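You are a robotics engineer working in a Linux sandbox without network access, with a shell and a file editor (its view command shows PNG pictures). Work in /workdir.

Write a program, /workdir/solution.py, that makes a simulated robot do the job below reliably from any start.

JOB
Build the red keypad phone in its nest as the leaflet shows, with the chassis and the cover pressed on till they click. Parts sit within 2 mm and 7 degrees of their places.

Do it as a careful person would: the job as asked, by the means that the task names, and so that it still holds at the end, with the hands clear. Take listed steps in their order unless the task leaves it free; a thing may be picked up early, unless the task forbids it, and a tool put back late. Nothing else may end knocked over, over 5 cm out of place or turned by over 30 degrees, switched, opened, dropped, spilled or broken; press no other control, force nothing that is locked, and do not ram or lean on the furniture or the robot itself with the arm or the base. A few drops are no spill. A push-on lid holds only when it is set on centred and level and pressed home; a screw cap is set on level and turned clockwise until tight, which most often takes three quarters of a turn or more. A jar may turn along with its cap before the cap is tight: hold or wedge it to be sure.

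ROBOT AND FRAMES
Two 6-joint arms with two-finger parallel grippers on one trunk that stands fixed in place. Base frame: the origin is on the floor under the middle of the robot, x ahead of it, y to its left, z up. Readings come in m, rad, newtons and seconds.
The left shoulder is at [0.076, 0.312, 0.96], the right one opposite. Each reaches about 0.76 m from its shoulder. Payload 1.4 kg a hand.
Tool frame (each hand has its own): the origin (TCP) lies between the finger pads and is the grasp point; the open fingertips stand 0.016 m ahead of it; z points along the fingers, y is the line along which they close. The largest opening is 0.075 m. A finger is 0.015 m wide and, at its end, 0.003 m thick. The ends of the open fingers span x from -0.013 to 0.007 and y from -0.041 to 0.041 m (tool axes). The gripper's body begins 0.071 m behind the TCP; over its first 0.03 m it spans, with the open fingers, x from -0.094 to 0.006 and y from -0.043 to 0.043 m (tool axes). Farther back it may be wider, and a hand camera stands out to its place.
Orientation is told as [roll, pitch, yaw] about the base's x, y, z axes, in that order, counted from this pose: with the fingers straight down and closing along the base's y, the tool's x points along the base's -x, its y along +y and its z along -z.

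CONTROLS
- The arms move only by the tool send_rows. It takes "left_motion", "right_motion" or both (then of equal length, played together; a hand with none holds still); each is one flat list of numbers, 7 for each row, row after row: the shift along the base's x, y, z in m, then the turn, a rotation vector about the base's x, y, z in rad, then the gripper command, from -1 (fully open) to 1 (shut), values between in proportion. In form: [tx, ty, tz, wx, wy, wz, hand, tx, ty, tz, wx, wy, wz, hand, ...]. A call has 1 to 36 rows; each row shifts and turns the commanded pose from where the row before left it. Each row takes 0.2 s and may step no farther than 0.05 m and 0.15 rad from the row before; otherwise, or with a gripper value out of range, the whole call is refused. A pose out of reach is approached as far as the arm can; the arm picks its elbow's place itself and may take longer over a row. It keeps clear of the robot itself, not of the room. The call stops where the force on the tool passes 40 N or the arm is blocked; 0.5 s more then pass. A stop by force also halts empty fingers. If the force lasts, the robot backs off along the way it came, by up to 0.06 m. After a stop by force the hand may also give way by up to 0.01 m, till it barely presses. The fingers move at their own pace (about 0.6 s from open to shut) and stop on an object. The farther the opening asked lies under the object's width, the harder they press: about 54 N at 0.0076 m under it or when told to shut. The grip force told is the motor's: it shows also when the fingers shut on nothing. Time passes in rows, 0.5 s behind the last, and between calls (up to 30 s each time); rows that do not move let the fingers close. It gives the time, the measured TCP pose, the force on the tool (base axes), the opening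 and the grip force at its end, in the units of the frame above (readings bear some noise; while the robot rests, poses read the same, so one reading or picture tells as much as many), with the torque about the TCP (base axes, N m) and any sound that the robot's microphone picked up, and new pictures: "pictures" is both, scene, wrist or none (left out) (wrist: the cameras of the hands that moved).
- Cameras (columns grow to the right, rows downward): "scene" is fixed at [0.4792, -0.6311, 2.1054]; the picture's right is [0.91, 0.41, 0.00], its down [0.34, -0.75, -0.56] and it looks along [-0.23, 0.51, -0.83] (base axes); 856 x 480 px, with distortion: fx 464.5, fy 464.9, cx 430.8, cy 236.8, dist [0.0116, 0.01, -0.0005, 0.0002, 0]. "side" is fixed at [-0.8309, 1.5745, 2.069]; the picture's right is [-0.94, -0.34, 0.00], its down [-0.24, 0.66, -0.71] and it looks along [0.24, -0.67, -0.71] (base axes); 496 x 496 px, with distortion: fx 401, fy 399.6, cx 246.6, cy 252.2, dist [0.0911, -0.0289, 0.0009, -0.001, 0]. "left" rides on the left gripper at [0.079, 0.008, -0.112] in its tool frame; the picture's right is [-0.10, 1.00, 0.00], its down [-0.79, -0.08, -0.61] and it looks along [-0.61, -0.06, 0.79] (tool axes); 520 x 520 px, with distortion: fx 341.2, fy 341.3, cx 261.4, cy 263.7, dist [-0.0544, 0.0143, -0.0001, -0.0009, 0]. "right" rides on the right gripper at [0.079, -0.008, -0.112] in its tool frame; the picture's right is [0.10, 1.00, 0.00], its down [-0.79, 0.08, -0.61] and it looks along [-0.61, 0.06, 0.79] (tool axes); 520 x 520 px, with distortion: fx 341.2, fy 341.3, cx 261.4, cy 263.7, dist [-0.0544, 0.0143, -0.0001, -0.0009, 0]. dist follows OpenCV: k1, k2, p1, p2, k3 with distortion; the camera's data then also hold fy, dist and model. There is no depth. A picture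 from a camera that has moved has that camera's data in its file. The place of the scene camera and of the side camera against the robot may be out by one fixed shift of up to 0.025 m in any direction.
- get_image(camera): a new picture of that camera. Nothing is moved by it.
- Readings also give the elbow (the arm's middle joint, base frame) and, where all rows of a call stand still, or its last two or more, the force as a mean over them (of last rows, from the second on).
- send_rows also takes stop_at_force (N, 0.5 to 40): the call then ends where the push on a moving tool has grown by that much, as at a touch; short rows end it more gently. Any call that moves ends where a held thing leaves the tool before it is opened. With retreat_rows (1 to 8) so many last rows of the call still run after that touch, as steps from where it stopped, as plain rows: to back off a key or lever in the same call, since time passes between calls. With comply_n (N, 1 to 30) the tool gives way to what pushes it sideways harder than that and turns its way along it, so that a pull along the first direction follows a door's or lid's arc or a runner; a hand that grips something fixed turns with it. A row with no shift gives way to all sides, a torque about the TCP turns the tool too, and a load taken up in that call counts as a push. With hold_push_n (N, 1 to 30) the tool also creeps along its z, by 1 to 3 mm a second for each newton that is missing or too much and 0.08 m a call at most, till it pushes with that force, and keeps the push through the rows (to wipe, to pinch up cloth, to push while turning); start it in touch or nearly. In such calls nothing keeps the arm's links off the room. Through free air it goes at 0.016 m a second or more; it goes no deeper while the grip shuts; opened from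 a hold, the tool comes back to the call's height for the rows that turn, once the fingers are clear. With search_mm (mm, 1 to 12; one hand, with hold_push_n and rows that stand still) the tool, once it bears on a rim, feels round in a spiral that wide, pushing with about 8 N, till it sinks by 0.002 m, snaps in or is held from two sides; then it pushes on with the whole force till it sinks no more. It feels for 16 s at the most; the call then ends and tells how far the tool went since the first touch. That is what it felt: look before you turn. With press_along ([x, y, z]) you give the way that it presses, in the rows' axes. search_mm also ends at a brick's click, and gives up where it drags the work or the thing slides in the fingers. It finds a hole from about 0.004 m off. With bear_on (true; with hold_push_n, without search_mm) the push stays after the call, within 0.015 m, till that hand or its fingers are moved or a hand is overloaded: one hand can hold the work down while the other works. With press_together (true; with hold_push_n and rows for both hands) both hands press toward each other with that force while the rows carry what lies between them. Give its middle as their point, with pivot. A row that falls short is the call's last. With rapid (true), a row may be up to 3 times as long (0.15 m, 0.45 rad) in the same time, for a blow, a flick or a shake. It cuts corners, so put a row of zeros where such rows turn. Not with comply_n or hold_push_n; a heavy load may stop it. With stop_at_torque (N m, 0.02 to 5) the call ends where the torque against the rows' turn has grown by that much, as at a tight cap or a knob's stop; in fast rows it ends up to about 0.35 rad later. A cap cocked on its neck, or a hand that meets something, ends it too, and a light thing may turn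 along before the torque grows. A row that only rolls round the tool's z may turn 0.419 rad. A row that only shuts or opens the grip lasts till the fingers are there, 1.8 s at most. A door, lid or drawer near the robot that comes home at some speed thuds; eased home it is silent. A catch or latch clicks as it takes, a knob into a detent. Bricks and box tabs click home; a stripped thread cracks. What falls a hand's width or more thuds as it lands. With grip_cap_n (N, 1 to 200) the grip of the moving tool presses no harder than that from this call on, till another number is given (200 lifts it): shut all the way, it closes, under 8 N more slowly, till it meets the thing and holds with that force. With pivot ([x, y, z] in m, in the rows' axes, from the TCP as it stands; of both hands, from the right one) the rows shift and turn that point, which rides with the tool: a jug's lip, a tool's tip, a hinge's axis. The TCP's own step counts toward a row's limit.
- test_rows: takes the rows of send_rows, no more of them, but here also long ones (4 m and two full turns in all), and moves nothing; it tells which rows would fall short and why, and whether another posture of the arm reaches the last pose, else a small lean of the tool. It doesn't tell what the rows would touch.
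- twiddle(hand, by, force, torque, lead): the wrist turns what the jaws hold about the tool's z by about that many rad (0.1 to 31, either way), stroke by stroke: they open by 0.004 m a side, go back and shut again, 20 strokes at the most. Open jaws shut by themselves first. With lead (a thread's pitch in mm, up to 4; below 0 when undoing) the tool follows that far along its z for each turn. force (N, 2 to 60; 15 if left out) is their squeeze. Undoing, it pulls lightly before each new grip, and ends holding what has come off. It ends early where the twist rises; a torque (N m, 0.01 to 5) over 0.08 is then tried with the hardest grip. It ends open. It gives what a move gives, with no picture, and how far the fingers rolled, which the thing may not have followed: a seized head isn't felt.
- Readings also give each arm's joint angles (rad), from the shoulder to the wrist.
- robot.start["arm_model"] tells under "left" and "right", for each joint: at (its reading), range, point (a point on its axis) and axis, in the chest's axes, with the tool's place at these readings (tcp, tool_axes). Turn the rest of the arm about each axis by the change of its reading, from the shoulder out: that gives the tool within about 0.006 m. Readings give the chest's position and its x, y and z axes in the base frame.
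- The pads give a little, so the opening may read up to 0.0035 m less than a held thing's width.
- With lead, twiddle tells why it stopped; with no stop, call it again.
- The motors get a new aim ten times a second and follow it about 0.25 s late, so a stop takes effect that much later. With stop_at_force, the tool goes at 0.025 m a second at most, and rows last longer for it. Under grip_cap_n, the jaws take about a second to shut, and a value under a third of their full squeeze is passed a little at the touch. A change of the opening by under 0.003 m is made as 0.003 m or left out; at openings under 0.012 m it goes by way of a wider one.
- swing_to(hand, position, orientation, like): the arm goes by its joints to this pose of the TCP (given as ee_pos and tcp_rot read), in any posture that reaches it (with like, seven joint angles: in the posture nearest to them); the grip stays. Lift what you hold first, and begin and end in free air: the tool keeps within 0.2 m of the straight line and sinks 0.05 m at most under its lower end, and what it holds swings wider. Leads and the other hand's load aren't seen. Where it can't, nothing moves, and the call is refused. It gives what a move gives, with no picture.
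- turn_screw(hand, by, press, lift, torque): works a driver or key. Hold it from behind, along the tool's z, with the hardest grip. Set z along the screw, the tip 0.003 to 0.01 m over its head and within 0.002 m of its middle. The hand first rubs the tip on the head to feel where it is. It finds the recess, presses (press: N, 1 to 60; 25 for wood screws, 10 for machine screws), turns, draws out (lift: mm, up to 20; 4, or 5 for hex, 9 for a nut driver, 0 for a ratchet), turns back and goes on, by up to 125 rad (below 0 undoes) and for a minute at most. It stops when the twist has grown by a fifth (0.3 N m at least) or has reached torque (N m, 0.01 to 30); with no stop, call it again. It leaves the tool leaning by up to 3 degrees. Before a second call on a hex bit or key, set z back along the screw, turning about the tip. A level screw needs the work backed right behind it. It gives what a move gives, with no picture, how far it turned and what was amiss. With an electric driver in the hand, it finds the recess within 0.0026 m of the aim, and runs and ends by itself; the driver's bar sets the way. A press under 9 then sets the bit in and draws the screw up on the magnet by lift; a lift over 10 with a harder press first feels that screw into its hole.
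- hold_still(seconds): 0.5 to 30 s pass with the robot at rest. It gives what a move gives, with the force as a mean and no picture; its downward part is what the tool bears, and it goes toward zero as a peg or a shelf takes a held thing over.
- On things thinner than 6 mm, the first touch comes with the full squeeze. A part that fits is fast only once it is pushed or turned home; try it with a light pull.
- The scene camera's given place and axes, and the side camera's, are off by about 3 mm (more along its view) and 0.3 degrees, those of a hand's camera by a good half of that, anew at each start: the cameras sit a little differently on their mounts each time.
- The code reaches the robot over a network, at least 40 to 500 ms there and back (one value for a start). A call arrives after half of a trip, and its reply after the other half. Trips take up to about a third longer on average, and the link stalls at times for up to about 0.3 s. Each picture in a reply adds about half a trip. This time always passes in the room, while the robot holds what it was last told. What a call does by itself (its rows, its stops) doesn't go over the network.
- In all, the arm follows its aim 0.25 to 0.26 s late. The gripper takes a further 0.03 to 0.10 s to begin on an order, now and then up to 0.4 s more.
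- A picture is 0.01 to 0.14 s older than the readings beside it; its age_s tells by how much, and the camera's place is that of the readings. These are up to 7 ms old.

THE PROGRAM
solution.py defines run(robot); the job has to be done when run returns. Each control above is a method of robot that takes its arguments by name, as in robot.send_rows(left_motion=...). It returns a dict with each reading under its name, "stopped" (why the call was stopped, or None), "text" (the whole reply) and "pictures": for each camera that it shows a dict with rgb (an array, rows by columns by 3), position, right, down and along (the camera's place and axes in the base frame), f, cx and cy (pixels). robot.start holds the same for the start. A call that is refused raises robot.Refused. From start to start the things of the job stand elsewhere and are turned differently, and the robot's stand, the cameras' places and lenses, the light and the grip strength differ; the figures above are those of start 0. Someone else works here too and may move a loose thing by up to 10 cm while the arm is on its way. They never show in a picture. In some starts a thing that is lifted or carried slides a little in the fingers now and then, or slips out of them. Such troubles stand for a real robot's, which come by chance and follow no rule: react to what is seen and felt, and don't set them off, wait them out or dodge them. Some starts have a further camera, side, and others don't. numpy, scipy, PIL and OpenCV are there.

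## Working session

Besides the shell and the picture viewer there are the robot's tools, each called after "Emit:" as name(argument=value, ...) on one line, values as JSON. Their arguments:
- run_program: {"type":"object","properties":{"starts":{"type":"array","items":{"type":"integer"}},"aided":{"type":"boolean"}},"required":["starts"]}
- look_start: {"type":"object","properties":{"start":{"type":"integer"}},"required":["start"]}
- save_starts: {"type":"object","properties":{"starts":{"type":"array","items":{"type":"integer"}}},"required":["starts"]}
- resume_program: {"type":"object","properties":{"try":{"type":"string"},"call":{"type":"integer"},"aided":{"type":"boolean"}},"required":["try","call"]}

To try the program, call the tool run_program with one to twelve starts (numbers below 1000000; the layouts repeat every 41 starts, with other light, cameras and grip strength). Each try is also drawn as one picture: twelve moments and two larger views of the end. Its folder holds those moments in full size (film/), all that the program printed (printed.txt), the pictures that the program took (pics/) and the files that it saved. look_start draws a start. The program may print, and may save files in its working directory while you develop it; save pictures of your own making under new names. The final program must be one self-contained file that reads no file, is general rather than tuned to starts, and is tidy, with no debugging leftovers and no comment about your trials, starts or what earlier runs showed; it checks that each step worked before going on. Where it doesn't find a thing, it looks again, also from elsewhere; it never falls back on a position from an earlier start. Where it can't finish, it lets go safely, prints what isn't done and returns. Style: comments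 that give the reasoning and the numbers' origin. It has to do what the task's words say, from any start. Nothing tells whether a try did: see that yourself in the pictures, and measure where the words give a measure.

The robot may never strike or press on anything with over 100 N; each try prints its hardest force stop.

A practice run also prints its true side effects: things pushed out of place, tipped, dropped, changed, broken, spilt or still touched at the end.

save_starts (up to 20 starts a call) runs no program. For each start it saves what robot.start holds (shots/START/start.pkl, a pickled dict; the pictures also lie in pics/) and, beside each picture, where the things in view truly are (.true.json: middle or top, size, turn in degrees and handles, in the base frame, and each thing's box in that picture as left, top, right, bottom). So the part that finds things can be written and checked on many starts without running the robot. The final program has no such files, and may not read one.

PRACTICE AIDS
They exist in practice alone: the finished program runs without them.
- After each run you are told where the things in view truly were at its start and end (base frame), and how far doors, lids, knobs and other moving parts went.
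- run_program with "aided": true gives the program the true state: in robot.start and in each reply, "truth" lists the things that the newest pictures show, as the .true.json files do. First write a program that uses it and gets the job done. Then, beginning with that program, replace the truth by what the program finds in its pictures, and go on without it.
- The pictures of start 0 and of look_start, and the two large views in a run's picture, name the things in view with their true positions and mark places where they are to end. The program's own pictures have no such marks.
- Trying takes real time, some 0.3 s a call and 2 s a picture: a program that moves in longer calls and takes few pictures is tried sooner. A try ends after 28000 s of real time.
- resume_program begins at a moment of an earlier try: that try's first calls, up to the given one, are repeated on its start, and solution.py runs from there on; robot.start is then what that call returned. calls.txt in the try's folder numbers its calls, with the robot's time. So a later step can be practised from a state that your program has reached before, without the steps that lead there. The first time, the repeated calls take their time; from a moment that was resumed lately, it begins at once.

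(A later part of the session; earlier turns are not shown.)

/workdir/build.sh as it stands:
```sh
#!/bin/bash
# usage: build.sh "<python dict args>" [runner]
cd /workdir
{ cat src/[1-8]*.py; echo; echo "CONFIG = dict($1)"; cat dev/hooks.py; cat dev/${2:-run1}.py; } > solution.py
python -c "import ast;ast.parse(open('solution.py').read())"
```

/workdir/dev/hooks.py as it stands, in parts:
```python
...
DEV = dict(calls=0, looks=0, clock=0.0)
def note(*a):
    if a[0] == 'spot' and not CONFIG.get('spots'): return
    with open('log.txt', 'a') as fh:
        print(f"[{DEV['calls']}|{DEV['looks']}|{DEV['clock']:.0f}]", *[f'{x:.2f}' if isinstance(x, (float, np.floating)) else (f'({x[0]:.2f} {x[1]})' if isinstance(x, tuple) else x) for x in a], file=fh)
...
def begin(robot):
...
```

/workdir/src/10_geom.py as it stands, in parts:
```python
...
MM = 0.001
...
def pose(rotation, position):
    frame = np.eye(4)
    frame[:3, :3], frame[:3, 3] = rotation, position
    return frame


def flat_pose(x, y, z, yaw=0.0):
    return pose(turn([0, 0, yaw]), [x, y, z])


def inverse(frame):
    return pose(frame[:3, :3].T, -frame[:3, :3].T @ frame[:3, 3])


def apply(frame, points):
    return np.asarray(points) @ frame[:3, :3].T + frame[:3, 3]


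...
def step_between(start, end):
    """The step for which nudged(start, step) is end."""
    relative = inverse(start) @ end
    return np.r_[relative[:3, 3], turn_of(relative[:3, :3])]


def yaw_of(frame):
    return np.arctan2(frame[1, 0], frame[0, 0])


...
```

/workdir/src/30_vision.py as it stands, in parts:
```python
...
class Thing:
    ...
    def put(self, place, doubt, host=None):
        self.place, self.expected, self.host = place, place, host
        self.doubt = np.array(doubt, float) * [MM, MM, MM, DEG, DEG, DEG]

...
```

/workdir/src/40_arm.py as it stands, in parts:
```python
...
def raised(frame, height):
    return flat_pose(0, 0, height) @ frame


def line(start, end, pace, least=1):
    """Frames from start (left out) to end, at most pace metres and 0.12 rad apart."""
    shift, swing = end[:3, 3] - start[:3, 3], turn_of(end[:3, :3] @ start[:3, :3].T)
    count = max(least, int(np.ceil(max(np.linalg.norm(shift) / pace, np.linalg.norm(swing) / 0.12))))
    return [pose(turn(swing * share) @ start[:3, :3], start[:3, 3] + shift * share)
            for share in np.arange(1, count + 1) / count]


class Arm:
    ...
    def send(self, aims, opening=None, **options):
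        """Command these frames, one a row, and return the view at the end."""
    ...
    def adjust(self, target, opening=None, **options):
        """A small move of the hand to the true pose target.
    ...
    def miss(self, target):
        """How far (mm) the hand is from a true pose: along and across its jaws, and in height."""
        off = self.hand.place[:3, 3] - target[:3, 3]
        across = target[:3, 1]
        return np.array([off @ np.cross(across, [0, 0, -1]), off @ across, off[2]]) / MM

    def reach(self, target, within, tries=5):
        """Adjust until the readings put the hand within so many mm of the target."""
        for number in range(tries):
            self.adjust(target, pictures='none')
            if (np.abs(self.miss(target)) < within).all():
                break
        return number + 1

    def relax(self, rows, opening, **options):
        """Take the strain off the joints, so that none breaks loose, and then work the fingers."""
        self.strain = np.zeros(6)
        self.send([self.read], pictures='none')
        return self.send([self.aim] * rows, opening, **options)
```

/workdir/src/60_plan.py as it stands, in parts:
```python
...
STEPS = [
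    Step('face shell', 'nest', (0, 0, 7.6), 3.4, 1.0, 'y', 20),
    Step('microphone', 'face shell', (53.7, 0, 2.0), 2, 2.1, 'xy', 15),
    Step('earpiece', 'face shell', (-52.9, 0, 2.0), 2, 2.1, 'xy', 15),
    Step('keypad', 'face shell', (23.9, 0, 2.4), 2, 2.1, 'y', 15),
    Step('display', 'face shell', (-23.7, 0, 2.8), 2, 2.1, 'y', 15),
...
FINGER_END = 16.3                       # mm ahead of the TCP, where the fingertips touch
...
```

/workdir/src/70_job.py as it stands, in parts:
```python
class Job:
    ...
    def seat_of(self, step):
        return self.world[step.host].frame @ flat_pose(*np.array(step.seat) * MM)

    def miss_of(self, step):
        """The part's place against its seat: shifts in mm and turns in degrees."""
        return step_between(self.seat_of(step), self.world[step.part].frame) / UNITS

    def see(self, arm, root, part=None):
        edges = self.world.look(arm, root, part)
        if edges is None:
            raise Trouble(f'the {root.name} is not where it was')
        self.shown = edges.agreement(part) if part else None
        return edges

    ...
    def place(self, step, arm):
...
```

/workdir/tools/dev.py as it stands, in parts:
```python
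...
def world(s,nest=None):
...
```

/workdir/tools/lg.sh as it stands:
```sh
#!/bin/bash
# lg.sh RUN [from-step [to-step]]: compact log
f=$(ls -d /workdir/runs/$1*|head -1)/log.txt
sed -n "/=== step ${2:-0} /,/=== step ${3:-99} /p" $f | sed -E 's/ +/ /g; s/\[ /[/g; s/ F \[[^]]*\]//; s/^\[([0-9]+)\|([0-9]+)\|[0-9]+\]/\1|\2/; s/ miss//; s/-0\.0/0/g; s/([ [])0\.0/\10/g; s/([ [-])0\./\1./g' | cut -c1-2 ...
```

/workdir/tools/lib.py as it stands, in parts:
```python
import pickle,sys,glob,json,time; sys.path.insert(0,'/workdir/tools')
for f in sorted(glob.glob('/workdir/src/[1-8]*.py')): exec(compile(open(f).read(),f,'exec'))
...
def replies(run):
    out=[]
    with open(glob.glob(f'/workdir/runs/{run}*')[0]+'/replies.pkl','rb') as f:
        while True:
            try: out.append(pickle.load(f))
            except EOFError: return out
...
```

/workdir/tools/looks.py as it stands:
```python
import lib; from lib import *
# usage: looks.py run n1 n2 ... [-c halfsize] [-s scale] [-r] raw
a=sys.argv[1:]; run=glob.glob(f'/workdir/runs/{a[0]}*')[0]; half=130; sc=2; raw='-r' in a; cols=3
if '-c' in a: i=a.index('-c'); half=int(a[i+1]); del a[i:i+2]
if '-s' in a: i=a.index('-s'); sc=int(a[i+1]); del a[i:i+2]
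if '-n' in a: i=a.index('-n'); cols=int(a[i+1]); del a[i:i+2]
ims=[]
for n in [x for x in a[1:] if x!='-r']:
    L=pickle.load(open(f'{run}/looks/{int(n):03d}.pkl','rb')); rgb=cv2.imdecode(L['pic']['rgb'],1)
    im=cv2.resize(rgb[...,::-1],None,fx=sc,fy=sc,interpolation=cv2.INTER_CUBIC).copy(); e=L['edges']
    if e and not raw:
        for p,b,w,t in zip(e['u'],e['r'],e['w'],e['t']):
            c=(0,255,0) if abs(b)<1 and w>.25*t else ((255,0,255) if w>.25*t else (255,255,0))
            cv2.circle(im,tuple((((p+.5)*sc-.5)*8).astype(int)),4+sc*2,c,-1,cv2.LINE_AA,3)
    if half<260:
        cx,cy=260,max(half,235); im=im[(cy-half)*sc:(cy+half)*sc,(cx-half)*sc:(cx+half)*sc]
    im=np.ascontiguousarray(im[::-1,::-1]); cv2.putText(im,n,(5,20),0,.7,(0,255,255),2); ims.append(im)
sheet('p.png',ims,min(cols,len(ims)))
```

```bash
cd /workdir; grep -l search_mm runs/*/solution.py; grep -l hold_push_n runs/*/solution.py; grep -h "search_mm" runs/*/calls.txt | cut -c1-300 | head; cat dev/exp3.py dev/exp4.py; tools/lg.sh 021_start45 0 12 | grep -v "hover\|over" | cut -c1-150
```

```text
runs/017_start45/solution.py
runs/017_start7/solution.py
runs/018_start4/solution.py
runs/018_start5/solution.py
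runs/019_start4/solution.py
runs/020_start4/solution.py
def run(robot):
    job, index = begin(robot); W = job.world; r = job.robot; rng = np.random.default_rng(0); LOG = []
    def reading(f): return [float(x) for x in Rotation.from_matrix(f[:3, :3] @ DOWN).as_euler('xyz')]
    def swing(a, f, tag, like=True):
        kw = dict(like=[float(x) for x in a.reply[a.side + '_joint angles']]) if like else {}
        o = r.swing_to(hand=a.side, position=[float(x) for x in f[:3, 3]], orientation=reading(f), **kw); a.note(o); a.aim = f
        LOG.append(dict(side=a.side, tag=tag, c=a.solve(f), q=a.solve(a.read), J=a.forward(a.solve(a.read))[1], qr=np.array(o[a.side + '_joint angles'])[JOINTS], t=o['clock'], read=a.read, aim=f))
        return a.read[:3, 3] / MM
    for side, h in (('left', pose(tool_axes(-np.pi / 2, 0), [0.42, 0.15, 0.83])), ('right', pose(tool_axes(0, 20 * DEG), [0.55, -0.28, 0.83]))):
        a = W.arms[side]; a.travel(h, pictures='none'); c0 = a.solve(h)
        if side == 'left':
            p = np.array([swing(a, flat_pose(0, y * MM, 0) @ h, 'y') for y in 3 + np.arange(16) * 0.25]); print((p - p[0]).T)
        d = np.zeros(6)
        for k in range(90):
            d = 0.6 * d + rng.normal(size=6) * np.array([5, 10, 8, 8, 6, 6]) * 1e-3 * (1 if k % 3 else 0.4)
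            swing(a, a.forward(c0 + d)[0], 'rand')
        W.park(a)
    pickle.dump(LOG, open('log.pkl', 'wb'))
def run(robot):
    job, index = begin(robot)
    world = job.world; nest = world['nest']
    for side in ('right', 'left'):
        arm = world.arms[side]; world.make_way(arm); world.attend(arm, nest)
        for yaw, lean, x, h in [(0, 0, -35, 22), (0, 0, 30, 22), (80, 0, 20, 22), (80, -15, -35, 25), (-80, 0, -20, 22), (-80, -15, 30, 25), (0, -20, -20, 25), (0, 25, -20, 22), (45, 0, -30, 50), (-45, 0, 0, 50)]:
            target = pose(tool_axes(yaw * DEG, lean * DEG), apply(nest.frame, np.array([x, 0, 25 + h]) * MM))
            if arm.room(target, 0.4) < 0.05: note('skip', yaw, lean); continue
            arm.travel(target, FULL_OPENING); e = world.look(arm, nest); note('view', side, yaw, lean, e and e.agreement())
    arm = world.arms['left']
    for x, y, yaw, lean in [(0.245, 0.265, -20, 0), (0.245, 0.265, -20, -10), (0.245, 0.265, -20, -20), (0.26, 0.265, -20, 0), (0.2, 0.1, 0, 0), (0.2, 0.1, 90, 0), (0.2, 0.1, -90, 0), (0.9, 0.1, 0, 0)]:
        end = pose(tool_axes(yaw * DEG, lean * DEG), [x, y, 0.765])
        rows = np.r_[end[:3, 3] - arm.aim[:3, 3], turn_of(end[:3, :3] @ arm.aim[:3, :3].T), -1].tolist()
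        r = job.robot.test_rows(left_motion=rows); note('test', x, y, yaw, lean, list(r), repr(r['text']))
8|6 === step 0 face shell
8|6 grip left y 0 direct
13|9 pick face shell 1 [.4 -.3 .2] (0.97 436)
15|10 in hand [.4 -.1 -.1 .2 0 .1] (0.95 412) opening -.70 18.00
27|14 down [.5 0 1.1 0 0 -.3] slid [.1 -.1 0 0 -.1 .1] lag [-2.1 -.9 -3.3] (0.98 417) tip 1.08
30|15 left [.1 -.2 0 -.3 -.1 -.4] slid [.5 .6 -.1 -.2 -.2 -.1] lag [.1 -.8 4.6] (0.90 387) tip 1.08
30|15 === step 1 microphone
30|15 grip left x 5 direct
36|18 pick microphone 3 [-.2 1.3 .2] (1.00 85)
38|19 in hand [-.6 0 -1.0 .1 -.2 0] (0.80 27) opening -1.20 41.90
46|20 pick microphone 5 [.1 1.1 .3] (1.00 85)
48|21 in hand [.8 1.5 -.3 .5 .1 .8] (0.51 13) opening -1.20 40.20
54|24 down [-.2 -.3 -.1 .2 -.2 .2] slid [0 .2 0 .1 0 0] lag [-.5 .1 .6] (0.29 7) tip 2.37
57|25 left [.5 .1 0 .3 .3 -.2] slid [.7 .5 .1 .3 .4 -.4] lag [.5 -1.5 5.2] (0.61 49) tip 2.37
57|25 === step 2 earpiece
57|25 grip left y 0 direct
62|28 pick earpiece 2 [1.1 -.9 -.5] (0.99 94)
64|29 in hand [0 -.4 .7 .3 -.3 .2] (0.39 22) opening .50 15.80
69|32 down [1.3 .7 1.0 .1 .1 .1] slid [-.5 0 0 0 -.6 .3] lag [.4 2.2 -2.8] (0.26 11) tip 1.39
70|33 slide [1.2 .7 .9 .3 -.1 .1] slid [-.6 0 0 -.1 -.6 .4] lag [-.1 2.5 -2.3] (0.26 11) tip 1.39
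73|34 left [-.2 .3 .3 0 -1.5 .1] slid [-1.9 .5 -.3 -.2 -1.5 .1] lag [2.0 -.8 4.8] (0.70 72) tip 1.39
73|34 === step 3 keypad
73|34 grip left y 5 direct
80|37 pick keypad 4 [.5 -.1 .5] (1.00 180)
82|38 in hand [.7 -.1 -.4 -.6 -.2 .4] (1.00 150) opening -.80 14.10
87|41 down [-.1 -.4 -.3 .1 -.3 .1] slid [0 -.1 0 -.2 -.1 -.1] lag [1.0 2.2 -4.5] (0.99 149) tip 2.53
90|42 left [-.2 -.1 -.5 0 .1 0] slid [-1.0 .7 -.5 -.1 .5 0] lag [.7 -.3 6.0] (1.00 169) tip 2.53
90|42 === step 4 display
90|42 grip left y 0 direct
98|45 pick display 5 [-.4 -.5 -.5] (0.99 142)
100|46 in hand [-.3 0 .2 .2 -.5 -.2] (1.00 108) opening -.70 12.30
106|49 down [1.0 2.2 .8 .3 0 0] slid [0 0 0 .3 -.3 .2] lag [-.6 1.1 -2.0] (0.99 107) tip 1.85
107|50 slide [1.1 2.2 .8 .3 0 0] slid [0 0 0 .3 -.3 .2] lag [-3.3 1.5 -2.7] (1.00 108) tip 1.85
108|51 slide [1.1 2.1 .6 .5 -.2 0] slid [0 0 0 .2 -.3 .2] lag [-4.7 2.6 -3.3] (0.99 107) tip 1.85
114|53 down [-.5 -.2 .9 .1 0 -.2] slid [0 0 0 .3 -.3 .2] lag [.3 1.1 -2.1] (1.00 108) tip 1.85
117|54 left [-.2 -.1 .5 .7 .5 .3] slid [-.2 .4 -.2 .7 .5 .8] lag [.9 -.8 5.7] (0.94 127) tip 1.85
117|54 === step 5 main board
117|54 grip left y 0 direct
125|57 pick main board 5 [1.0 2.0 .7] (0.93 258)
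127|58 in hand [1.1 -.2 -.7 -.9 -.2 0] (0.97 236) opening -.80 13.80
134|61 down [-.3 -.5 -.9 .1 -.1 -.1] slid [.1 -.1 0 .1 -.1 0] lag [-2.0 .7 -4.3] (0.93 118) tip -.78
137|62 left [-.6 -.3 -.3 .4 0 -.2] slid [-.1 -.3 -.1 .2 0 -.1] lag [-.3 -.7 4.1] (0.98 164) tip -.78
137|62 === step 6 chassis
137|62 grip left y 0 direct
139|64 weak look chassis (0.60 240)
141|65 pick chassis 1 [.7 1.0 -.5] (0.66 277)
143|66 in hand [.8 -.2 .4 -.3 -.1 .4] (0.64 253) opening -.50 21.60
157|71 down [.1 .1 .2 .1 -.2 -.1] slid [-.1 -.1 0 .3 0 0] lag [1.1 2.6 -2.7] (0.64 239) tip 1.64
160|72 left [.1 .2 0 .3 -.7 -.3] slid [-.5 .1 0 .1 -.4 -.1] lag [.5 -.6 4.3] (0.70 242) tip 1.64
169|74 touch [-.5 .2 -.5] [.1 .2 0 .3 -.7 -.3]
170|74 reply: heard: snap / stopped in row 6 (left hand): the force on the tool changed by as much as was asked; the commanded pose now lies on the ro
170|75 press [1.3 -2.5 .3] [-.1 0 -.8 .1 -.6 -.6] (0.65 152)
171|76 pressed [-.1 .1 -.8 .1 -.3 -.5] (0.67 158)
171|76 === step 7 vibration motor
171|76 grip right y 5 direct
178|79 pick vibration motor 3 [-.6 -.6 -.5] (0.84 106)
180|80 in hand [.2 -.2 .1 .1 .1 -.1] (0.83 73) opening -.70 12.10
187|83 down [.1 .1 1.1 -.3 0 -.4] slid [-.1 0 0 .1 1.1 .1] lag [.1 -2.2 -2.9] (0.78 50) tip 1.66
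188|84 slide [.3 .3 .3 0 -.2 -.2] slid [-.1 0 0 0 .8 0] lag [-.7 -2.2 -4.8] (0.96 48) tip 1.66
191|85 left [1.0 .1 .3 .1 .3 1.0] slid [.9 .9 -.1 .3 .6 1.2] lag [1.8 -.3 4.8] (0.93 76) tip 1.66
191|85 === step 8 torch lamp
191|85 grip right x 10 direct
195|88 pick torch lamp 1 [1.1 -1.4 -.2] (0.96 76)
197|89 in hand [0 2.8 -.5 .8 .2 .2] (0.78 37) opening -.60 10.60
204|92 down [-.1 -.1 1.2 -1.0 .2 .1] slid [0 -.1 0 -.4 -.1 .1] lag [1.1 -1.1 -2.2] (0.93 33) tip 2.66
205|93 slide [.4 .5 .7 .5 0 .2] slid [0 .1 0 .4 0 0] lag [-.3 -.1 .6] (0.93 32) tip 2.66
208|94 left [.5 -.5 1.2 .4 .4 0] slid [.6 -1.6 -.3 0 .2 -.1] lag [.9 .1 4.9] (0.97 59) tip 2.66
208|94 === step 9 camera
208|94 grip right x 5 direct
212|97 pick camera 1 [-.8 -.5 -.4] (1.00 46)
214|98 in hand [-.4 -1.1 .5 .2 -.3 .3] (1.00 12) opening -.70 11.50
231|103 down [-1.1 .8 2.8 0 .3 -.1] slid [0 .1 0 0 0 0] lag [-.3 -3.9 -5.3] (0.73 8) tip 1.58
232|104 slide [-1.1 .8 2.8 .1 .3 -.1] slid [0 0 0 0 -.1 .1] lag [-.4 -5.0 -6.3] (0.73 8) tip 1.58
233|105 slide [-1.0 .7 2.9 .1 .3 -.1] slid [0 0 0 0 0 0] lag [-1.2 -7.1 -8.3] (0.73 8) tip 1.58
249|109 down [0 -.2 2.0 0 0 .1] slid [0 .1 0 0 -.1 .1] lag [.4 -.9 -2.4] (0.64 7) tip 1.58
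250|110 slide [0 -.2 1.9 0 .1 0] slid [0 0 0 0 0 .1] lag [.6 -1.3 -6.4] (1.00 11) tip 1.58
251|111 slide [0 -.2 2.0 0 0 0] slid [0 .1 0 0 -.1 .1] lag [1.6 -1.7 -7.0] (1.00 11) tip 1.58
257|113 down [.5 .2 2.0 -.2 -.3 0] slid [0 0 0 0 -.1 .1] lag [.4 -2.7 -7.7] (0.64 7) tip 1.58
258|114 slide [.5 .2 2.0 .3 .3 0] slid [0 .1 0 0 -.1 .1] lag [1.6 -.8 -4.1] (0.64 7) tip 1.58
259|115 slide [.5 .2 2.0 -.3 -.3 0] slid [0 0 0 0 0 0] lag [.3 -1.3 -8.8] (0.55 6) tip 1.58
262|116 left [-.1 -1.4 2.7 -.2 .1 -.4] slid [.2 -1.2 -.2 0 .4 -.5] lag [.1 -.1 4.7] (0.66 31) tip 1.58
262|116 === step 10 aerial
262|116 grip right y 0 direct
270|119 pick aerial 5 [.7 -.6 -.7] (0.67 56)
273|120 pick aerial 2 [.5 -.4 .2] (0.68 57)
275|121 in hand [-.7 -.3 -1.0 -.5 0 -1.6] (0.62 42) opening -.50 11.60
284|124 weak look nest (0.60 201)
287|126 weak look nest (0.60 200)
287|126 down [-.6 2.4 2.1 .4 .1 -.2] slid [0 0 0 -.2 -.3 -.3] lag [.2 -.3 -3.0] (0.60 41) tip 3.18
288|127 weak look nest (0.59 202)
288|127 slide [-.7 2.2 2.0 .4 .2 .1] slid [0 0 0 -.1 -.3 -.1] lag [-3.8 -3.0 -5.2] (0.61 42) tip 3.18
289|128 slide [-.8 2.0 2.0 .2 0 .1] slid [.1 0 0 -.1 -.3 -.1] lag [-4.7 -3.2 -6.2] (0.61 42) tip 3.18
295|130 down [-.1 -.7 -.7 .2 .3 .1] slid [-.1 0 0 -.2 0 -.3] lag [.6 -.6 -1.9] (0.55 34) tip 3.18
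298|131 left [-.2 -.1 -.2 .4 .7 .4] slid [.2 .6 0 .1 .7 .3] lag [1.1 .4 5.0] (0.93 68) tip 3.18
298|131 === step 11 loudspeaker
298|131 grip right y 5 direct
305|134 pick loudspeaker 4 [1.1 -.3 -.4] (0.87 133)
307|135 in hand [-1.4 -.1 .5 .3 -.3 .4] (0.72 83) opening -.40 14.20
318|139 down [.4 .6 1.2 .4 -.1 .6] slid [.1 0 0 0 -.5 -.2] lag [-.5 -.8 -5.2] (0.58 61) tip 1.74
319|140 slide [.6 .6 1.3 .2 .1 -.2] slid [.1 0 0 .1 -.3 -.2] lag [-1.2 -1.8 -6.6] (0.59 63) tip 1.74
320|141 slide [.6 .5 1.3 0 -.2 -.2] slid [.1 0 0 0 -.4 -.3] lag [-1.3 -1.3 -7.9] (0.56 58) tip 1.74
326|143 down [-1.2 -.4 2.8 -.3 .3 -.2] slid [-.1 0 0 -.3 -.4 -.7] lag [-.2 -4.1 -9.3] (0.60 66) tip 1.74
327|144 slide [-2.0 -.3 2.1 -.2 .2 0] slid [-.1 0 0 -.3 -.2 -.7] lag [.5 -5.1 -9.1] (0.63 71) tip 1.74
328|145 slide [-2.2 -.2 1.9 .1 .6 0] slid [-.1 0 0 -.3 -.2 -.7] lag [1.4 -5.7 -6.5] (0.47 51) tip 1.74
334|147 down [.5 .6 1.0 .5 -.1 .6] slid [.1 0 0 .1 -.2 -.2] lag [-.6 -1.9 -5.7] (0.48 51) tip 1.74
337|148 left [1.7 -.4 1.9 .4 1.5 -.6] slid [3.3 -1.8 -.5 -.2 1.6 -1.2] lag [2.2 .4 6.7] (0.90 142) tip 1.74
337|148 === step 12 test card
```

```bash
cd /workdir; grep -n -B6 -A8 search_mm runs/018_start4/solution.py | head -60; cat > /tmp/q.py <<'E'
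import sys; sys.path.insert(0,'/workdir/tools')
from lib import *
import os
for d in sorted(glob.glob('/workdir/runs/*')):
    if not os.path.exists(d+'/replies.pkl'): continue
    for n,name,kw,o in replies(os.path.basename(d)):
        if 'search_mm' in kw or 'hold_push_n' in kw:
            print(os.path.basename(d),n,{k:v for k,v in kw.items() if 'motion' not in k},[l for l in o['text'].split('\n') if not l.startswith(('left_','right_','clock','chest','pictures','taken'))])
E
python /tmp/q.py | cut -c1-400 | head -30
```

```text
017_start45 235 {'pictures': 'wrist', 'hold_push_n': 10, 'press_along': [0, 0, -1]} ["left joints allow a turn about the tool's z of: [1.222, -2.967]"]
017_start45 236 {'pictures': 'wrist', 'hold_push_n': 20, 'press_along': [0, 0, -1]} ["left joints allow a turn about the tool's z of: [1.222, -2.967]"]
017_start45 237 {'pictures': 'wrist', 'hold_push_n': 30, 'press_along': [0, 0, -1]} ["left joints allow a turn about the tool's z of: [1.222, -2.967]", 'heard: snap']
017_start7 225 {'pictures': 'wrist', 'hold_push_n': 10, 'press_along': [0, 0, -1]} ["left joints allow a turn about the tool's z of: [1.047, -2.967]"]
017_start7 226 {'pictures': 'wrist', 'hold_push_n': 20, 'press_along': [0, 0, -1]} ["left joints allow a turn about the tool's z of: [1.047, -2.967]"]
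017_start7 227 {'pictures': 'wrist', 'hold_push_n': 30, 'press_along': [0, 0, -1]} ["left joints allow a turn about the tool's z of: [1.047, -2.967]", 'heard: snap']
018_start5 132 {'hold_push_n': 3, 'press_along': [0, 0, -1]} ["left joints allow a turn about the tool's z of: [0.873, -3.316]"]
018_start5 133 {'hold_push_n': 3, 'press_along': [0, 0, -1]} ["right joints allow a turn about the tool's z of: [2.094, -2.094]"]
018_start5 138 {'hold_push_n': 3, 'press_along': [0, 0, -1]} ["left joints allow a turn about the tool's z of: [0.873, -3.316]"]
018_start5 139 {'hold_push_n': 3, 'press_along': [0, 0, -1]} ["right joints allow a turn about the tool's z of: [2.094, -2.094]"]
018_start5 144 {'hold_push_n': 3, 'press_along': [0, 0, -1]} ["left joints allow a turn about the tool's z of: [0.873, -3.316]"]
018_start5 145 {'hold_push_n': 3, 'press_along': [0, 0, -1]} ["right joints allow a turn about the tool's z of: [2.094, -2.094]"]
018_start5 150 {'hold_push_n': 3, 'press_along': [0, 0, -1]} ["left joints allow a turn about the tool's z of: [0.873, -3.316]"]
018_start5 151 {'hold_push_n': 3, 'press_along': [0, 0, -1]} ["right joints allow a turn about the tool's z of: [2.094, -2.094]"]
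018_start5 156 {'hold_push_n': 3, 'press_along': [0, 0, -1]} ["left joints allow a turn about the tool's z of: [0.873, -3.316]"]
018_start5 157 {'hold_push_n': 3, 'press_along': [0, 0, -1]} ["right joints allow a turn about the tool's z of: [2.094, -2.094]"]
018_start5 162 {'hold_push_n': 3, 'press_along': [0, 0, -1]} ["left joints allow a turn about the tool's z of: [0.873, -3.316]"]
018_start5 163 {'hold_push_n': 3, 'press_along': [0, 0, -1]} ["right joints allow a turn about the tool's z of: [2.094, -2.094]"]
018_start5 168 {'hold_push_n': 3, 'press_along': [0, 0, -1]} ["left joints allow a turn about the tool's z of: [0.873, -3.316]"]
018_start5 169 {'hold_push_n': 3, 'press_along': [0, 0, -1]} ["right joints allow a turn about the tool's z of: [2.094, -2.094]"]
```

```bash
cd /workdir; cat > dev/exp5.py <<'E'
def tr(name):
    t = DEV.get('truth', {}).get(name); return t and {k: v for k, v in t.items() if k not in ('box', 'name', 'size')}
def run(robot):
    job, index = begin(robot); world = job.world; nest = world['nest']; step = STEPS[12]; part = world[step.part]; arm = world.arms['right']
    def look(w):
        job.see(arm, nest, part); note(w, 'part', job.miss_of(step), 'hand', arm.miss(touch), 'F', np.array(arm.reply['right_force']), job.shown, tr(step.part))
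    axes = arm.hand.place[:3, :3]
    tips = apply(pose(axes, np.zeros(3)), np.array([[6, 0, FINGER_END], [-6.3, 0, FINGER_END]]) * MM)
    low = tips[tips[:, 2] < tips[:, 2].min() + 0.7 * MM].mean(0)
    touch = pose(axes, apply(job.seat_of(step), [-1.0 * MM, 1.0 * MM, 0]) - low)
    part.put(part.place, (1, 1, 1, 5, 5, 3), part.host)
    arm.adjust(raised(touch, 0.012), pictures='none')
    arm.relax(6, 0, grip_cap_n=20); look('shut')
    arm.reach(raised(touch, 0.004), (1, 1, 1)); look('hover')
    r = arm.send([arm.aim] * 2, hold_push_n=8, search_mm=3, press_along=[0, 0, -1]); look('searched')
    print(r['text'])
    arm.aim = arm.read
    r = arm.send(line(arm.aim, raised(arm.aim, 0.03), 0.01)); look('risen'); note('aim-read', (arm.aim - arm.read)[:3, 3] / MM)
    arm.relax(3, 0.03); look('open')
E
./build.sh "resume=('021_start45',13)" exp5; grep -n "^390\|^ *390" runs/021_start45/calls.txt | cut -c1-200
```

```text
390:390 744.2 s send_rows
```

Emit:
resume_program(try="021_start45", call=390, aided=true)

```text
start 45: the program ran to its end; ended at 784 s after 13 calls; force stops 0; side effects: kp motor is still touched; kp sim is still touched; picture: runs/023_start45/film.png
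truly, at the start (base frame, m): face shell middle [0.263, 0.246, 0.755], turned -92.0 degrees; earpiece middle [0.494, 0.28, 0.752], turned -92.0 degrees; display middle [0.428, 0.283, 0.752], turned -92.0 degrees; keypad middle [0.425, 0.199, 0.752], turned -92.0 degrees; microphone middle [0.491, 0.196, 0.752], turned -92.0 degrees; main board middle [0.349, 0.243, 0.751], turned -92.0 degrees; camera middle [0.441, -0.149, 0.753], turned -88.0 degrees; torch lamp middle [0.443, -0.193, 0.753], turned -88.0 degrees; loudspeaker middle [0.378, -0.276, 0.753], turned -88.0 degrees; vibration motor middle [0.445, -0.237, 0.753], turned -88.0 degrees; small battery middle [0.373, -0.162, 0.753], turned -88.0 degrees; aerial middle [0.376, -0.224, 0.753], turned -88.0 degrees; test card middle [0.446, -0.281, 0.75], turned -88.0 degrees; chassis middle [0.239, 0.016, 0.746], turned 28.0 degrees; battery cover middle [0.516, 0.047, 0.744], turned -91.0 degrees; blue parts mat middle [0.324, -0.22, 0.745], turned -88.0 degrees
truly, at the end (base frame, m): face shell middle [0.384, 0.01, 0.753], turned -90.0 degrees; earpiece middle [0.384, 0.063, 0.752], turned -90.0 degrees; display middle [0.384, 0.034, 0.752], turned -90.0 degrees; keypad middle [0.384, -0.013, 0.752], turned -90.0 degrees; microphone middle [0.384, -0.043, 0.752], turned -90.0 degrees; main board middle [0.384, 0.011, 0.756], turned -90.0 degrees; camera middle [0.377, 0.061, 0.762], turned -91.0 degrees; torch lamp middle [0.4, 0.061, 0.762], turned -92.0 degrees; loudspeaker middle [0.384, 0.043, 0.762], turned -91.0 degrees; vibration motor middle [0.384, 0.029, 0.763], turned -91.0 degrees; small battery middle [0.373, -0.162, 0.753], turned -88.0 degrees; aerial middle [0.383, -0.043, 0.762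], turned -90.0 degrees; test card middle [0.384, 0.017, 0.766], turned -90.0 degrees; chassis middle [0.384, 0.01, 0.758], turned -91.0 degrees; battery cover middle [0.516, 0.047, 0.744], turned -91.0 degrees; thumb nut middle [0.269, 0.444, 0.747], turned -90.0 degrees
clock: 776.1
left_ee_pos: [0.267, 0.4006, 0.9436]
left_tcp_rot: [-0.026, 0.015, 0.023]
left_force: [-0.5, 0.3, -1.6]
left_mean force: [0.0, 0.04, 0.01]
left_torque: [-0.02, 0.01, -0.01]
left_opening: 0.0
left_grip_force: 0.2
left_joint angles: [-0.394, 0.03, 0.0, 1.944, 1.194, 1.553, -0.372]
left_elbow: [0.086, 0.3109, 1.224]
right_ee_pos: [0.3802, 0.0298, 0.7804]
right_tcp_rot: [-0.016, -0.042, 0.051]
right_force: [3.6, 2.3, 11.3]
right_mean force: [0.46, -0.29, 9.17]
right_torque: [-0.04, 0.09, 0.08]
right_opening: 0.0
right_grip_force: 1.8
right_joint angles: [0.752, 1.028, 0.0, 1.08, 1.011, 1.611, 0.702]
right_elbow: [0.2399, -0.132, 1.0961]
right joints allow a turn about the tool's z of: [1.222, -2.793]
the right tool went since the first touch: [-0.0001, 0.0005, -0.0002]
chest position: [-0.0002, 0.0002, 0.9599]
chest axes: [[1.0, 0.0, 0.0001], [0.0, 1.0, 0.0], [-0.0001, 0.0, 1.0]]
```

```bash
cd /workdir; cut -c1-330 runs/023_start45/log.txt; cat runs/023_start45/calls.txt | tail -14; python tools/looks.py 023 171 172 173 174 175 -c 110 -s 2 -r
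```

```text
[393|171|749] shut part [-0.4  0.6  2.8  0.0  1.5  1.8] hand [-1.7  0.4 16.3] F [ 0.4 -0.1  0.4] (0.98 79) {'centre': [0.386, 0.015, 0.764], 'yaw': -88.0, 'tilt': 7, 'foot_top_z': [0.762, 0.766]}
[399|172|756] hover part [-0.1  0.5  3.0  0.5  0.7  1.4] hand [2.0 0.4 2.5] F [-3.2 -2.3 -0.8] (1.00 62) {'centre': [0.386, 0.014, 0.764], 'yaw': -89.0, 'tilt': 1, 'foot_top_z': [0.763, 0.765]}
[400|172|776]    reply: the right tool went since the first touch: [-0.0001, 0.0005, -0.0002]
[400|173|776] searched part [-1.1  0.7  2.7  0.6  1.4  1.8] hand [1.8 1.3 1.8] F [ 3.6  2.3 11.3] (0.97 78) {'centre': [0.386, 0.015, 0.764], 'yaw': -89.0, 'tilt': 0, 'foot_top_z': [0.763, 0.764]}
[401|174|780] risen part [-0.3 -0.7  2.2  5.5  1.3 -0.1] hand [ 4.5 -0.3  2.7] F [-1.5 -1.2 -0.1] (1.00 50) {'centre': [0.384, 0.014, 0.763], 'yaw': -90.0, 'tilt': 6, 'foot_top_z': [0.762, 0.764]}
[401|174|780] aim-read [ 3.1  2.8 27.5]
[403|175|784] open part [-2.6 -1.1  2.7 10.3 -3.2 -0.1] hand [ 4.8 -8.2  2.8] F [ 1.0 -1.2  1.4] (0.82 84) {'centre': [0.384, 0.017, 0.766], 'yaw': -90.0, 'tilt': 18, 'foot_top_z': [0.763, 0.768]}
390 744.2 s send_rows
391 745.2 s send_rows
392 746.1 s send_rows
393 748.8 s send_rows
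394 752.5 s send_rows
395 753.4 s send_rows
396 754.2 s send_rows
397 755.1 s send_rows
398 755.9 s send_rows
399 756.0 s get_image
400 776.1 s send_rows
401 779.5 s send_rows
402 782.2 s send_rows
403 784.1 s send_rows
```

View /workdir/view/p.png

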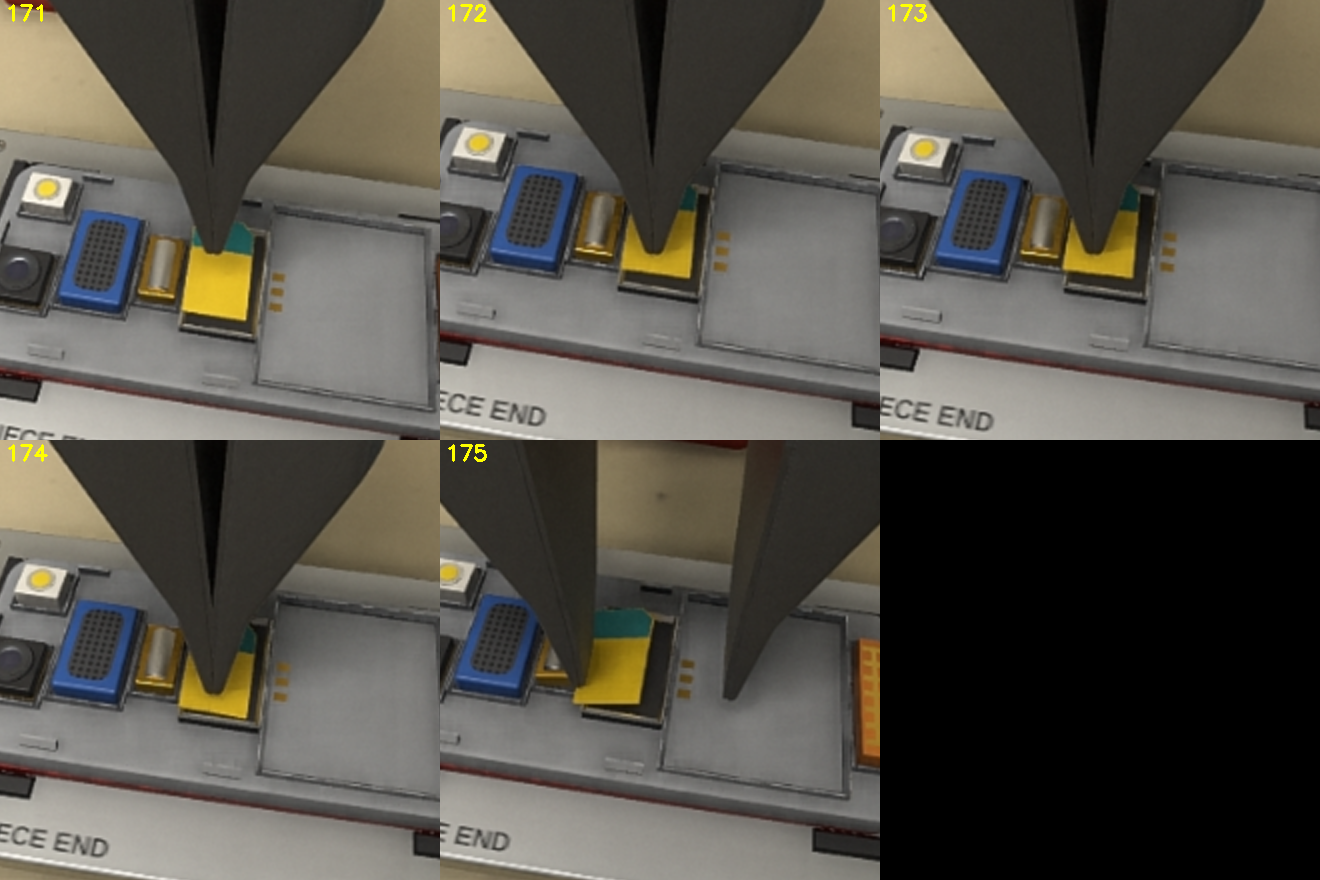

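```bash
cd /workdir; cat > dev/exp5.py <<'E'
def tr(name):
    t = DEV.get('truth', {}).get(name); return t and (t['centre'], t['tilt'], t['foot_top_z'])
def run(robot):
    job, index = begin(robot); world = job.world; nest = world['nest']; step = STEPS[12]._replace(seat=(-2.7, 0, 10.2)); part = world[step.part]; arm = world.arms['right']
    def look(w):
        job.see(arm, nest, part); note(w, 'part', job.miss_of(step), 'hand', step_between(job.seat_of(step), arm.hand.place @ pose(np.eye(3), tip))[:3] / MM, 'lag', (arm.aim - arm.read)[:3, 3] / MM, job.shown, tr(step.part))
        return job.miss_of(step)
    axes = arm.hand.place[:3, :3]; tip = np.array([0, 0, FINGER_END * MM])
    touch = pose(axes, apply(job.seat_of(step), [-1.0 * MM, 1.0 * MM, 2.5 * MM]) - axes @ tip)
    part.put(raised(part.place, -1 * MM), (1, 1, 0.3, 5, 5, 3), part.host)
    arm.adjust(raised(touch, 0.012), pictures='none')
    arm.relax(6, 0, grip_cap_n=20); look('shut')
    arm.reach(raised(touch, 0.003), (1, 1, 1)); look('hover')
    arm.adjust(raised(touch, -0.003)); look('touch')
    for k in range(8):
        under = apply(inverse(part.host.frame), apply(arm.hand.place, tip))
        x, y = part.place[:2, 3]
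        part.put(flat_pose(x, y, under[2] - 0.8 * MM, yaw_of(part.place)), (1, 1, 0.2, 2, 2, 3), part.host)
        miss = look('est')
        if miss[2] < 0.6: break
        goal = arm.hand.place.copy(); goal[:3, 3] += (job.seat_of(step) - part.frame)[:3, 3] * [1, 1, 0]
        before = arm.hand.place
        arm.adjust(raised(goal, -0.5 * MM))
        part.put(inverse(part.host.frame) @ flat_pose(*(arm.hand.place - before)[:3, 3]) @ part.frame, (1.5, 1.5, 0.5, 3, 3, 3), part.host)
        look('drag')
    arm.adjust(raised(arm.hand.place, 0.012)); look('risen')
    arm.relax(3, 0.03); look('open')
E
./build.sh "resume=('021_start45',13)" exp5
```

```text
(no output)
```

Emit:
resume_program(try="021_start45", call=390, aided=true)

```text
start 45: the program crashed; ended at 749 s after 3 calls; force stops 0; side effects: none; picture: runs/024_start45/film.png
truly, at the start (base frame, m): face shell middle [0.263, 0.246, 0.755], turned -92.0 degrees; earpiece middle [0.494, 0.28, 0.752], turned -92.0 degrees; display middle [0.428, 0.283, 0.752], turned -92.0 degrees; keypad middle [0.425, 0.199, 0.752], turned -92.0 degrees; microphone middle [0.491, 0.196, 0.752], turned -92.0 degrees; main board middle [0.349, 0.243, 0.751], turned -92.0 degrees; camera middle [0.441, -0.149, 0.753], turned -88.0 degrees; torch lamp middle [0.443, -0.193, 0.753], turned -88.0 degrees; loudspeaker middle [0.378, -0.276, 0.753], turned -88.0 degrees; vibration motor middle [0.445, -0.237, 0.753], turned -88.0 degrees; small battery middle [0.373, -0.162, 0.753], turned -88.0 degrees; aerial middle [0.376, -0.224, 0.753], turned -88.0 degrees; test card middle [0.446, -0.281, 0.75], turned -88.0 degrees; chassis middle [0.239, 0.016, 0.746], turned 28.0 degrees; battery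 cover middle [0.516, 0.047, 0.744], turned -91.0 degrees; blue parts mat middle [0.324, -0.22, 0.745], turned -88.0 degrees
truly, at the end (base frame, m): face shell middle [0.384, 0.01, 0.753], turned -90.0 degrees; camera middle [0.377, 0.061, 0.762], turned -91.0 degrees; torch lamp middle [0.4, 0.061, 0.762], turned -91.0 degrees; loudspeaker middle [0.384, 0.043, 0.762], turned -91.0 degrees; vibration motor middle [0.384, 0.028, 0.762], turned -89.0 degrees; small battery middle [0.373, -0.162, 0.753], turned -88.0 degrees; aerial middle [0.383, -0.043, 0.762], turned -90.0 degrees; test card middle [0.386, 0.015, 0.764], turned -88.0 degrees; chassis middle [0.384, 0.01, 0.758], turned -91.0 degrees; battery cover middle [0.516, 0.047, 0.744], turned -91.0 degrees; thumb nut middle [0.269, 0.444, 0.747], turned -90.0 degrees; stop sleeve middle [0.339, 0.454, 0.752], turned -90.0 degrees; thumb nut middle [0.269, 0.502, 0.747], turned -90.0 degrees; stop sleeve middle [0.339, 0.506, 0.752], turned -90.0 degrees; blue parts mat middle [0.371, 0.242, 0.745], turned -92.0 degrees; blue parts mat middle [0.324, -0.22, 0.745], turned -88.0 degrees
Traceback (most recent call last):
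  File "solution.py", line 1319, in run
    arm.relax(6, 0, grip_cap_n=20); look('shut')
                                    ~~~~^^^^^^^^
  File "solution.py", line 1313, in look
    job.see(arm, nest, part); note(w, 'part', job.miss_of(step), 'hand', step_between(job.seat_of(step), arm.hand.place @ pose(np.eye(3), tip))[:3] / MM, 'lag', (arm.aim - arm.read)[:3, 3] / MM, job.shown, tr(step.part))
                              ~~~~^^^^^^^^^^^^^^^^^^^^^^^^^^^^^^^^^^^^^^^^^^^^^^^^^^^^^^^^^^^^^^^^^^^^^^^^^^^^^^^^^^^^^^^^^^^^^^^^^^^^^^^^^^^^^^^^^^^^^^^^^^^^^^^^^^^^^^^^^^^^^^^^^^^^^^^^^^^^^^^^^^^^^^^^^^^^^^^^^^^^^^^^^^
  File "solution.py", line 1261, in note
    print(f"[{DEV['calls']}|{DEV['looks']}|{DEV['clock']:.0f}]", *[f'{x:.2f}' if isinstance(x, (float, np.floating)) else (f'({x[0]:.2f} {x[1]})' if isinstance(x, tuple) else x) for x in a], file=fh)
                                                                                                                              ^^^^^^^^^^
TypeError: unsupported format string passed to list.__format__
```

```bash
cd /workdir; sed -E 's/ +/ /g' runs/024_start45/log.txt | cut -c1-230
```

```text
(no output)
```

```bash
cd /workdir; sed -i "s/return t and (t\['centre'\], t\['tilt'\], t\['foot_top_z'\])/return t and [t['centre'], t['tilt'], t['foot_top_z']]/" dev/exp5.py; ./build.sh "resume=('021_start45',13)" exp5
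```

```text
(no output)
```

Emit:
resume_program(try="021_start45", call=390, aided=true)

```text
start 45: the program ran to its end; ended at 806 s after 17 calls; force stops 0; side effects: none; picture: runs/025_start45/film.png
truly, at the start (base frame, m): face shell middle [0.263, 0.246, 0.755], turned -92.0 degrees; earpiece middle [0.494, 0.28, 0.752], turned -92.0 degrees; display middle [0.428, 0.283, 0.752], turned -92.0 degrees; keypad middle [0.425, 0.199, 0.752], turned -92.0 degrees; microphone middle [0.491, 0.196, 0.752], turned -92.0 degrees; main board middle [0.349, 0.243, 0.751], turned -92.0 degrees; camera middle [0.441, -0.149, 0.753], turned -88.0 degrees; torch lamp middle [0.443, -0.193, 0.753], turned -88.0 degrees; loudspeaker middle [0.378, -0.276, 0.753], turned -88.0 degrees; vibration motor middle [0.445, -0.237, 0.753], turned -88.0 degrees; small battery middle [0.373, -0.162, 0.753], turned -88.0 degrees; aerial middle [0.376, -0.224, 0.753], turned -88.0 degrees; test card middle [0.446, -0.281, 0.75], turned -88.0 degrees; chassis middle [0.239, 0.016, 0.746], turned 28.0 degrees; battery cover middle [0.516, 0.047, 0.744], turned -91.0 degrees; blue parts mat middle [0.324, -0.22, 0.745], turned -88.0 degrees
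truly, at the end (base frame, m): face shell middle [0.384, 0.01, 0.753], turned -90.0 degrees; camera middle [0.376, 0.061, 0.762], turned -91.0 degrees; torch lamp middle [0.4, 0.061, 0.762], turned -92.0 degrees; loudspeaker middle [0.384, 0.043, 0.762], turned -91.0 degrees; vibration motor middle [0.384, 0.028, 0.762], turned -89.0 degrees; small battery middle [0.373, -0.162, 0.753], turned -88.0 degrees; aerial middle [0.383, -0.043, 0.762], turned -90.0 degrees; test card middle [0.384, 0.014, 0.763], turned -90.0 degrees; chassis middle [0.384, 0.01, 0.758], turned -91.0 degrees; battery cover middle [0.516, 0.047, 0.744], turned -91.0 degrees; thumb nut middle [0.269, 0.444, 0.747], turned -90.0 degrees; stop sleeve middle [0.339, 0.454, 0.752], turned -90.0 degrees; thumb nut middle [0.269, 0.502, 0.747], turned -90.0 degrees; stop sleeve middle [0.339, 0.506, 0.752], turned -90.0 degrees; blue parts mat middle [0.371, 0.242, 0.745], turned -92.0 degrees; blue parts mat middle [0.324, -0.22, 0.745], turned -88.0 degrees
```

```bash
cd /workdir; sed -E 's/ +/ /g' runs/025_start45/log.txt | cut -c1-230
```

```text
[393|171|749] shut part [-0.5 1.2 2.6 2.1 1.3 0.8] hand [-2.1 -1.0 15.9] lag [ 0.6 -0.1 0.2] (0.96 62) [[0.386, 0.015, 0.764], 7, [0.762, 0.766]]
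[395|172|753] hover part [-0.3 1.1 2.6 1.6 0.6 0.6] hand [-2.6 0.2 5.0] lag [ 0.2 -3.3 -2.6] (0.96 52) [[0.386, 0.015, 0.764], 7, [0.762, 0.766]]
[396|173|756] touch part [-0.5 1.2 2.6 0.3 -1.4 1.6] hand [-2.5 0.3 3.0] lag [ 1.0 -4.6 -5.7] (0.96 59) [[0.386, 0.015, 0.764], 0, [0.763, 0.764]]
[396|174|756] est part [-0.5 1.4 2.2 0.2 -0.5 1.9] hand [-2.5 0.3 3.0] lag [ 1.0 -4.6 -5.7] (0.98 57) [[0.386, 0.015, 0.764], 0, [0.763, 0.764]]
[397|175|761] drag part [-0.4 0.9 2.9 -0.3 -0.6 2.5] hand [-2.4 0.2 3.1] lag [ 1.6 -3.5 -1.4] (0.97 64) [[0.386, 0.014, 0.764], 0, [0.763, 0.764]]
[397|176|761] est part [-0.4 1.3 2.4 0.0 -0.2 2.6] hand [-2.4 0.2 3.1] lag [ 1.6 -3.5 -1.4] (0.97 62) [[0.386, 0.014, 0.764], 0, [0.763, 0.764]]
[398|177|767] drag part [-0.4 1.2 2.5 0.1 0.3 2.8] hand [-2.4 0.2 3.0] lag [-0.6 -3.6 -2.1] (0.98 63) [[0.386, 0.015, 0.764], 0, [0.763, 0.764]]
[398|178|767] est part [-0.3 1.4 2.2 0.1 0.1 2.8] hand [-2.4 0.2 3.0] lag [-0.6 -3.6 -2.1] (0.98 62) [[0.386, 0.015, 0.764], 0, [0.763, 0.764]]
[399|179|772] drag part [-0.4 1.1 2.5 -0.1 0.0 2.5] hand [-2.4 0.2 3.0] lag [-1.3 -3.8 -2.8] (0.98 65) [[0.386, 0.014, 0.764], 0, [0.763, 0.764]]
[399|180|772] est part [-0.3 1.3 2.2 0.1 0.1 2.8] hand [-2.4 0.2 3.0] lag [-1.3 -3.8 -2.8] (0.95 59) [[0.386, 0.014, 0.764], 0, [0.763, 0.764]]
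[400|181|777] drag part [-0.3 1.0 2.4 -0.1 0.8 3.4] hand [-2.3 -0.0 3.0] lag [-1.9 -3.9 -3.5] (0.97 60) [[0.385, 0.014, 0.764], 0, [0.763, 0.764]]
[400|182|777] est part [-0.2 1.1 2.2 0.0 0.2 3.1] hand [-2.3 -0.0 3.0] lag [-1.9 -3.9 -3.5] (0.98 59) [[0.385, 0.014, 0.764], 0, [0.763, 0.764]]
[401|183|782] drag part [-0.2 1.1 2.2 0.3 0.4 2.9] hand [-2.2 -0.1 2.9] lag [-2.8 -4.2 -4.3] (0.93 56) [[0.385, 0.014, 0.764], 0, [0.763, 0.764]]
[401|184|782] est part [-0.1 1.1 2.2 0.2 0.1 2.8] hand [-2.2 -0.1 2.9] lag [-2.8 -4.2 -4.3] (0.93 56) [[0.385, 0.014, 0.764], 0, [0.763, 0.764]]
[402|185|787] drag part [-0.1 1.0 2.0 0.4 0.3 2.7] hand [-2.2 -0.3 2.9] lag [-3.3 -4.1 -4.9] (0.93 56) [[0.385, 0.014, 0.764], 0, [0.763, 0.764]]
[402|186|787] est part [-0.1 0.9 2.1 0.3 0.1 2.7] hand [-2.2 -0.3 2.9] lag [-3.3 -4.1 -4.9] (0.93 56) [[0.385, 0.014, 0.764], 0, [0.763, 0.764]]
[403|187|793] drag part [-0.1 0.8 2.1 0.5 0.2 2.7] hand [-2.3 -0.4 2.9] lag [-4.0 -4.6 -5.7] (0.98 58) [[0.385, 0.014, 0.764], 0, [0.763, 0.764]]
[403|188|793] est part [-0.1 0.8 2.1 0.3 0.0 2.6] hand [-2.3 -0.4 2.9] lag [-4.0 -4.6 -5.7] (0.98 59) [[0.385, 0.014, 0.764], 0, [0.763, 0.764]]
[404|189|798] drag part [-0.2 0.7 2.1 0.5 0.1 2.8] hand [-2.2 -0.6 2.9] lag [-4.2 -4.7 -6.2] (0.93 55) [[0.385, 0.014, 0.764], 0, [0.763, 0.764]]
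[405|190|802] risen part [-0.5 -0.9 2.0 0.7 -0.1 3.8] hand [ 1.2 -5.8 6.7] lag [ 1.7 -0.2 4.5] (0.99 57) [[0.384, 0.014, 0.763], 6, [0.762, 0.764]]
[407|191|806] open part [-0.3 -0.8 2.1 0.3 2.6 1.3] hand [-0.9 -5.8 7.5] lag [-0.4 -2.1 -0.4] (0.99 120) [[0.384, 0.014, 0.763], 6, [0.762, 0.764]]
```

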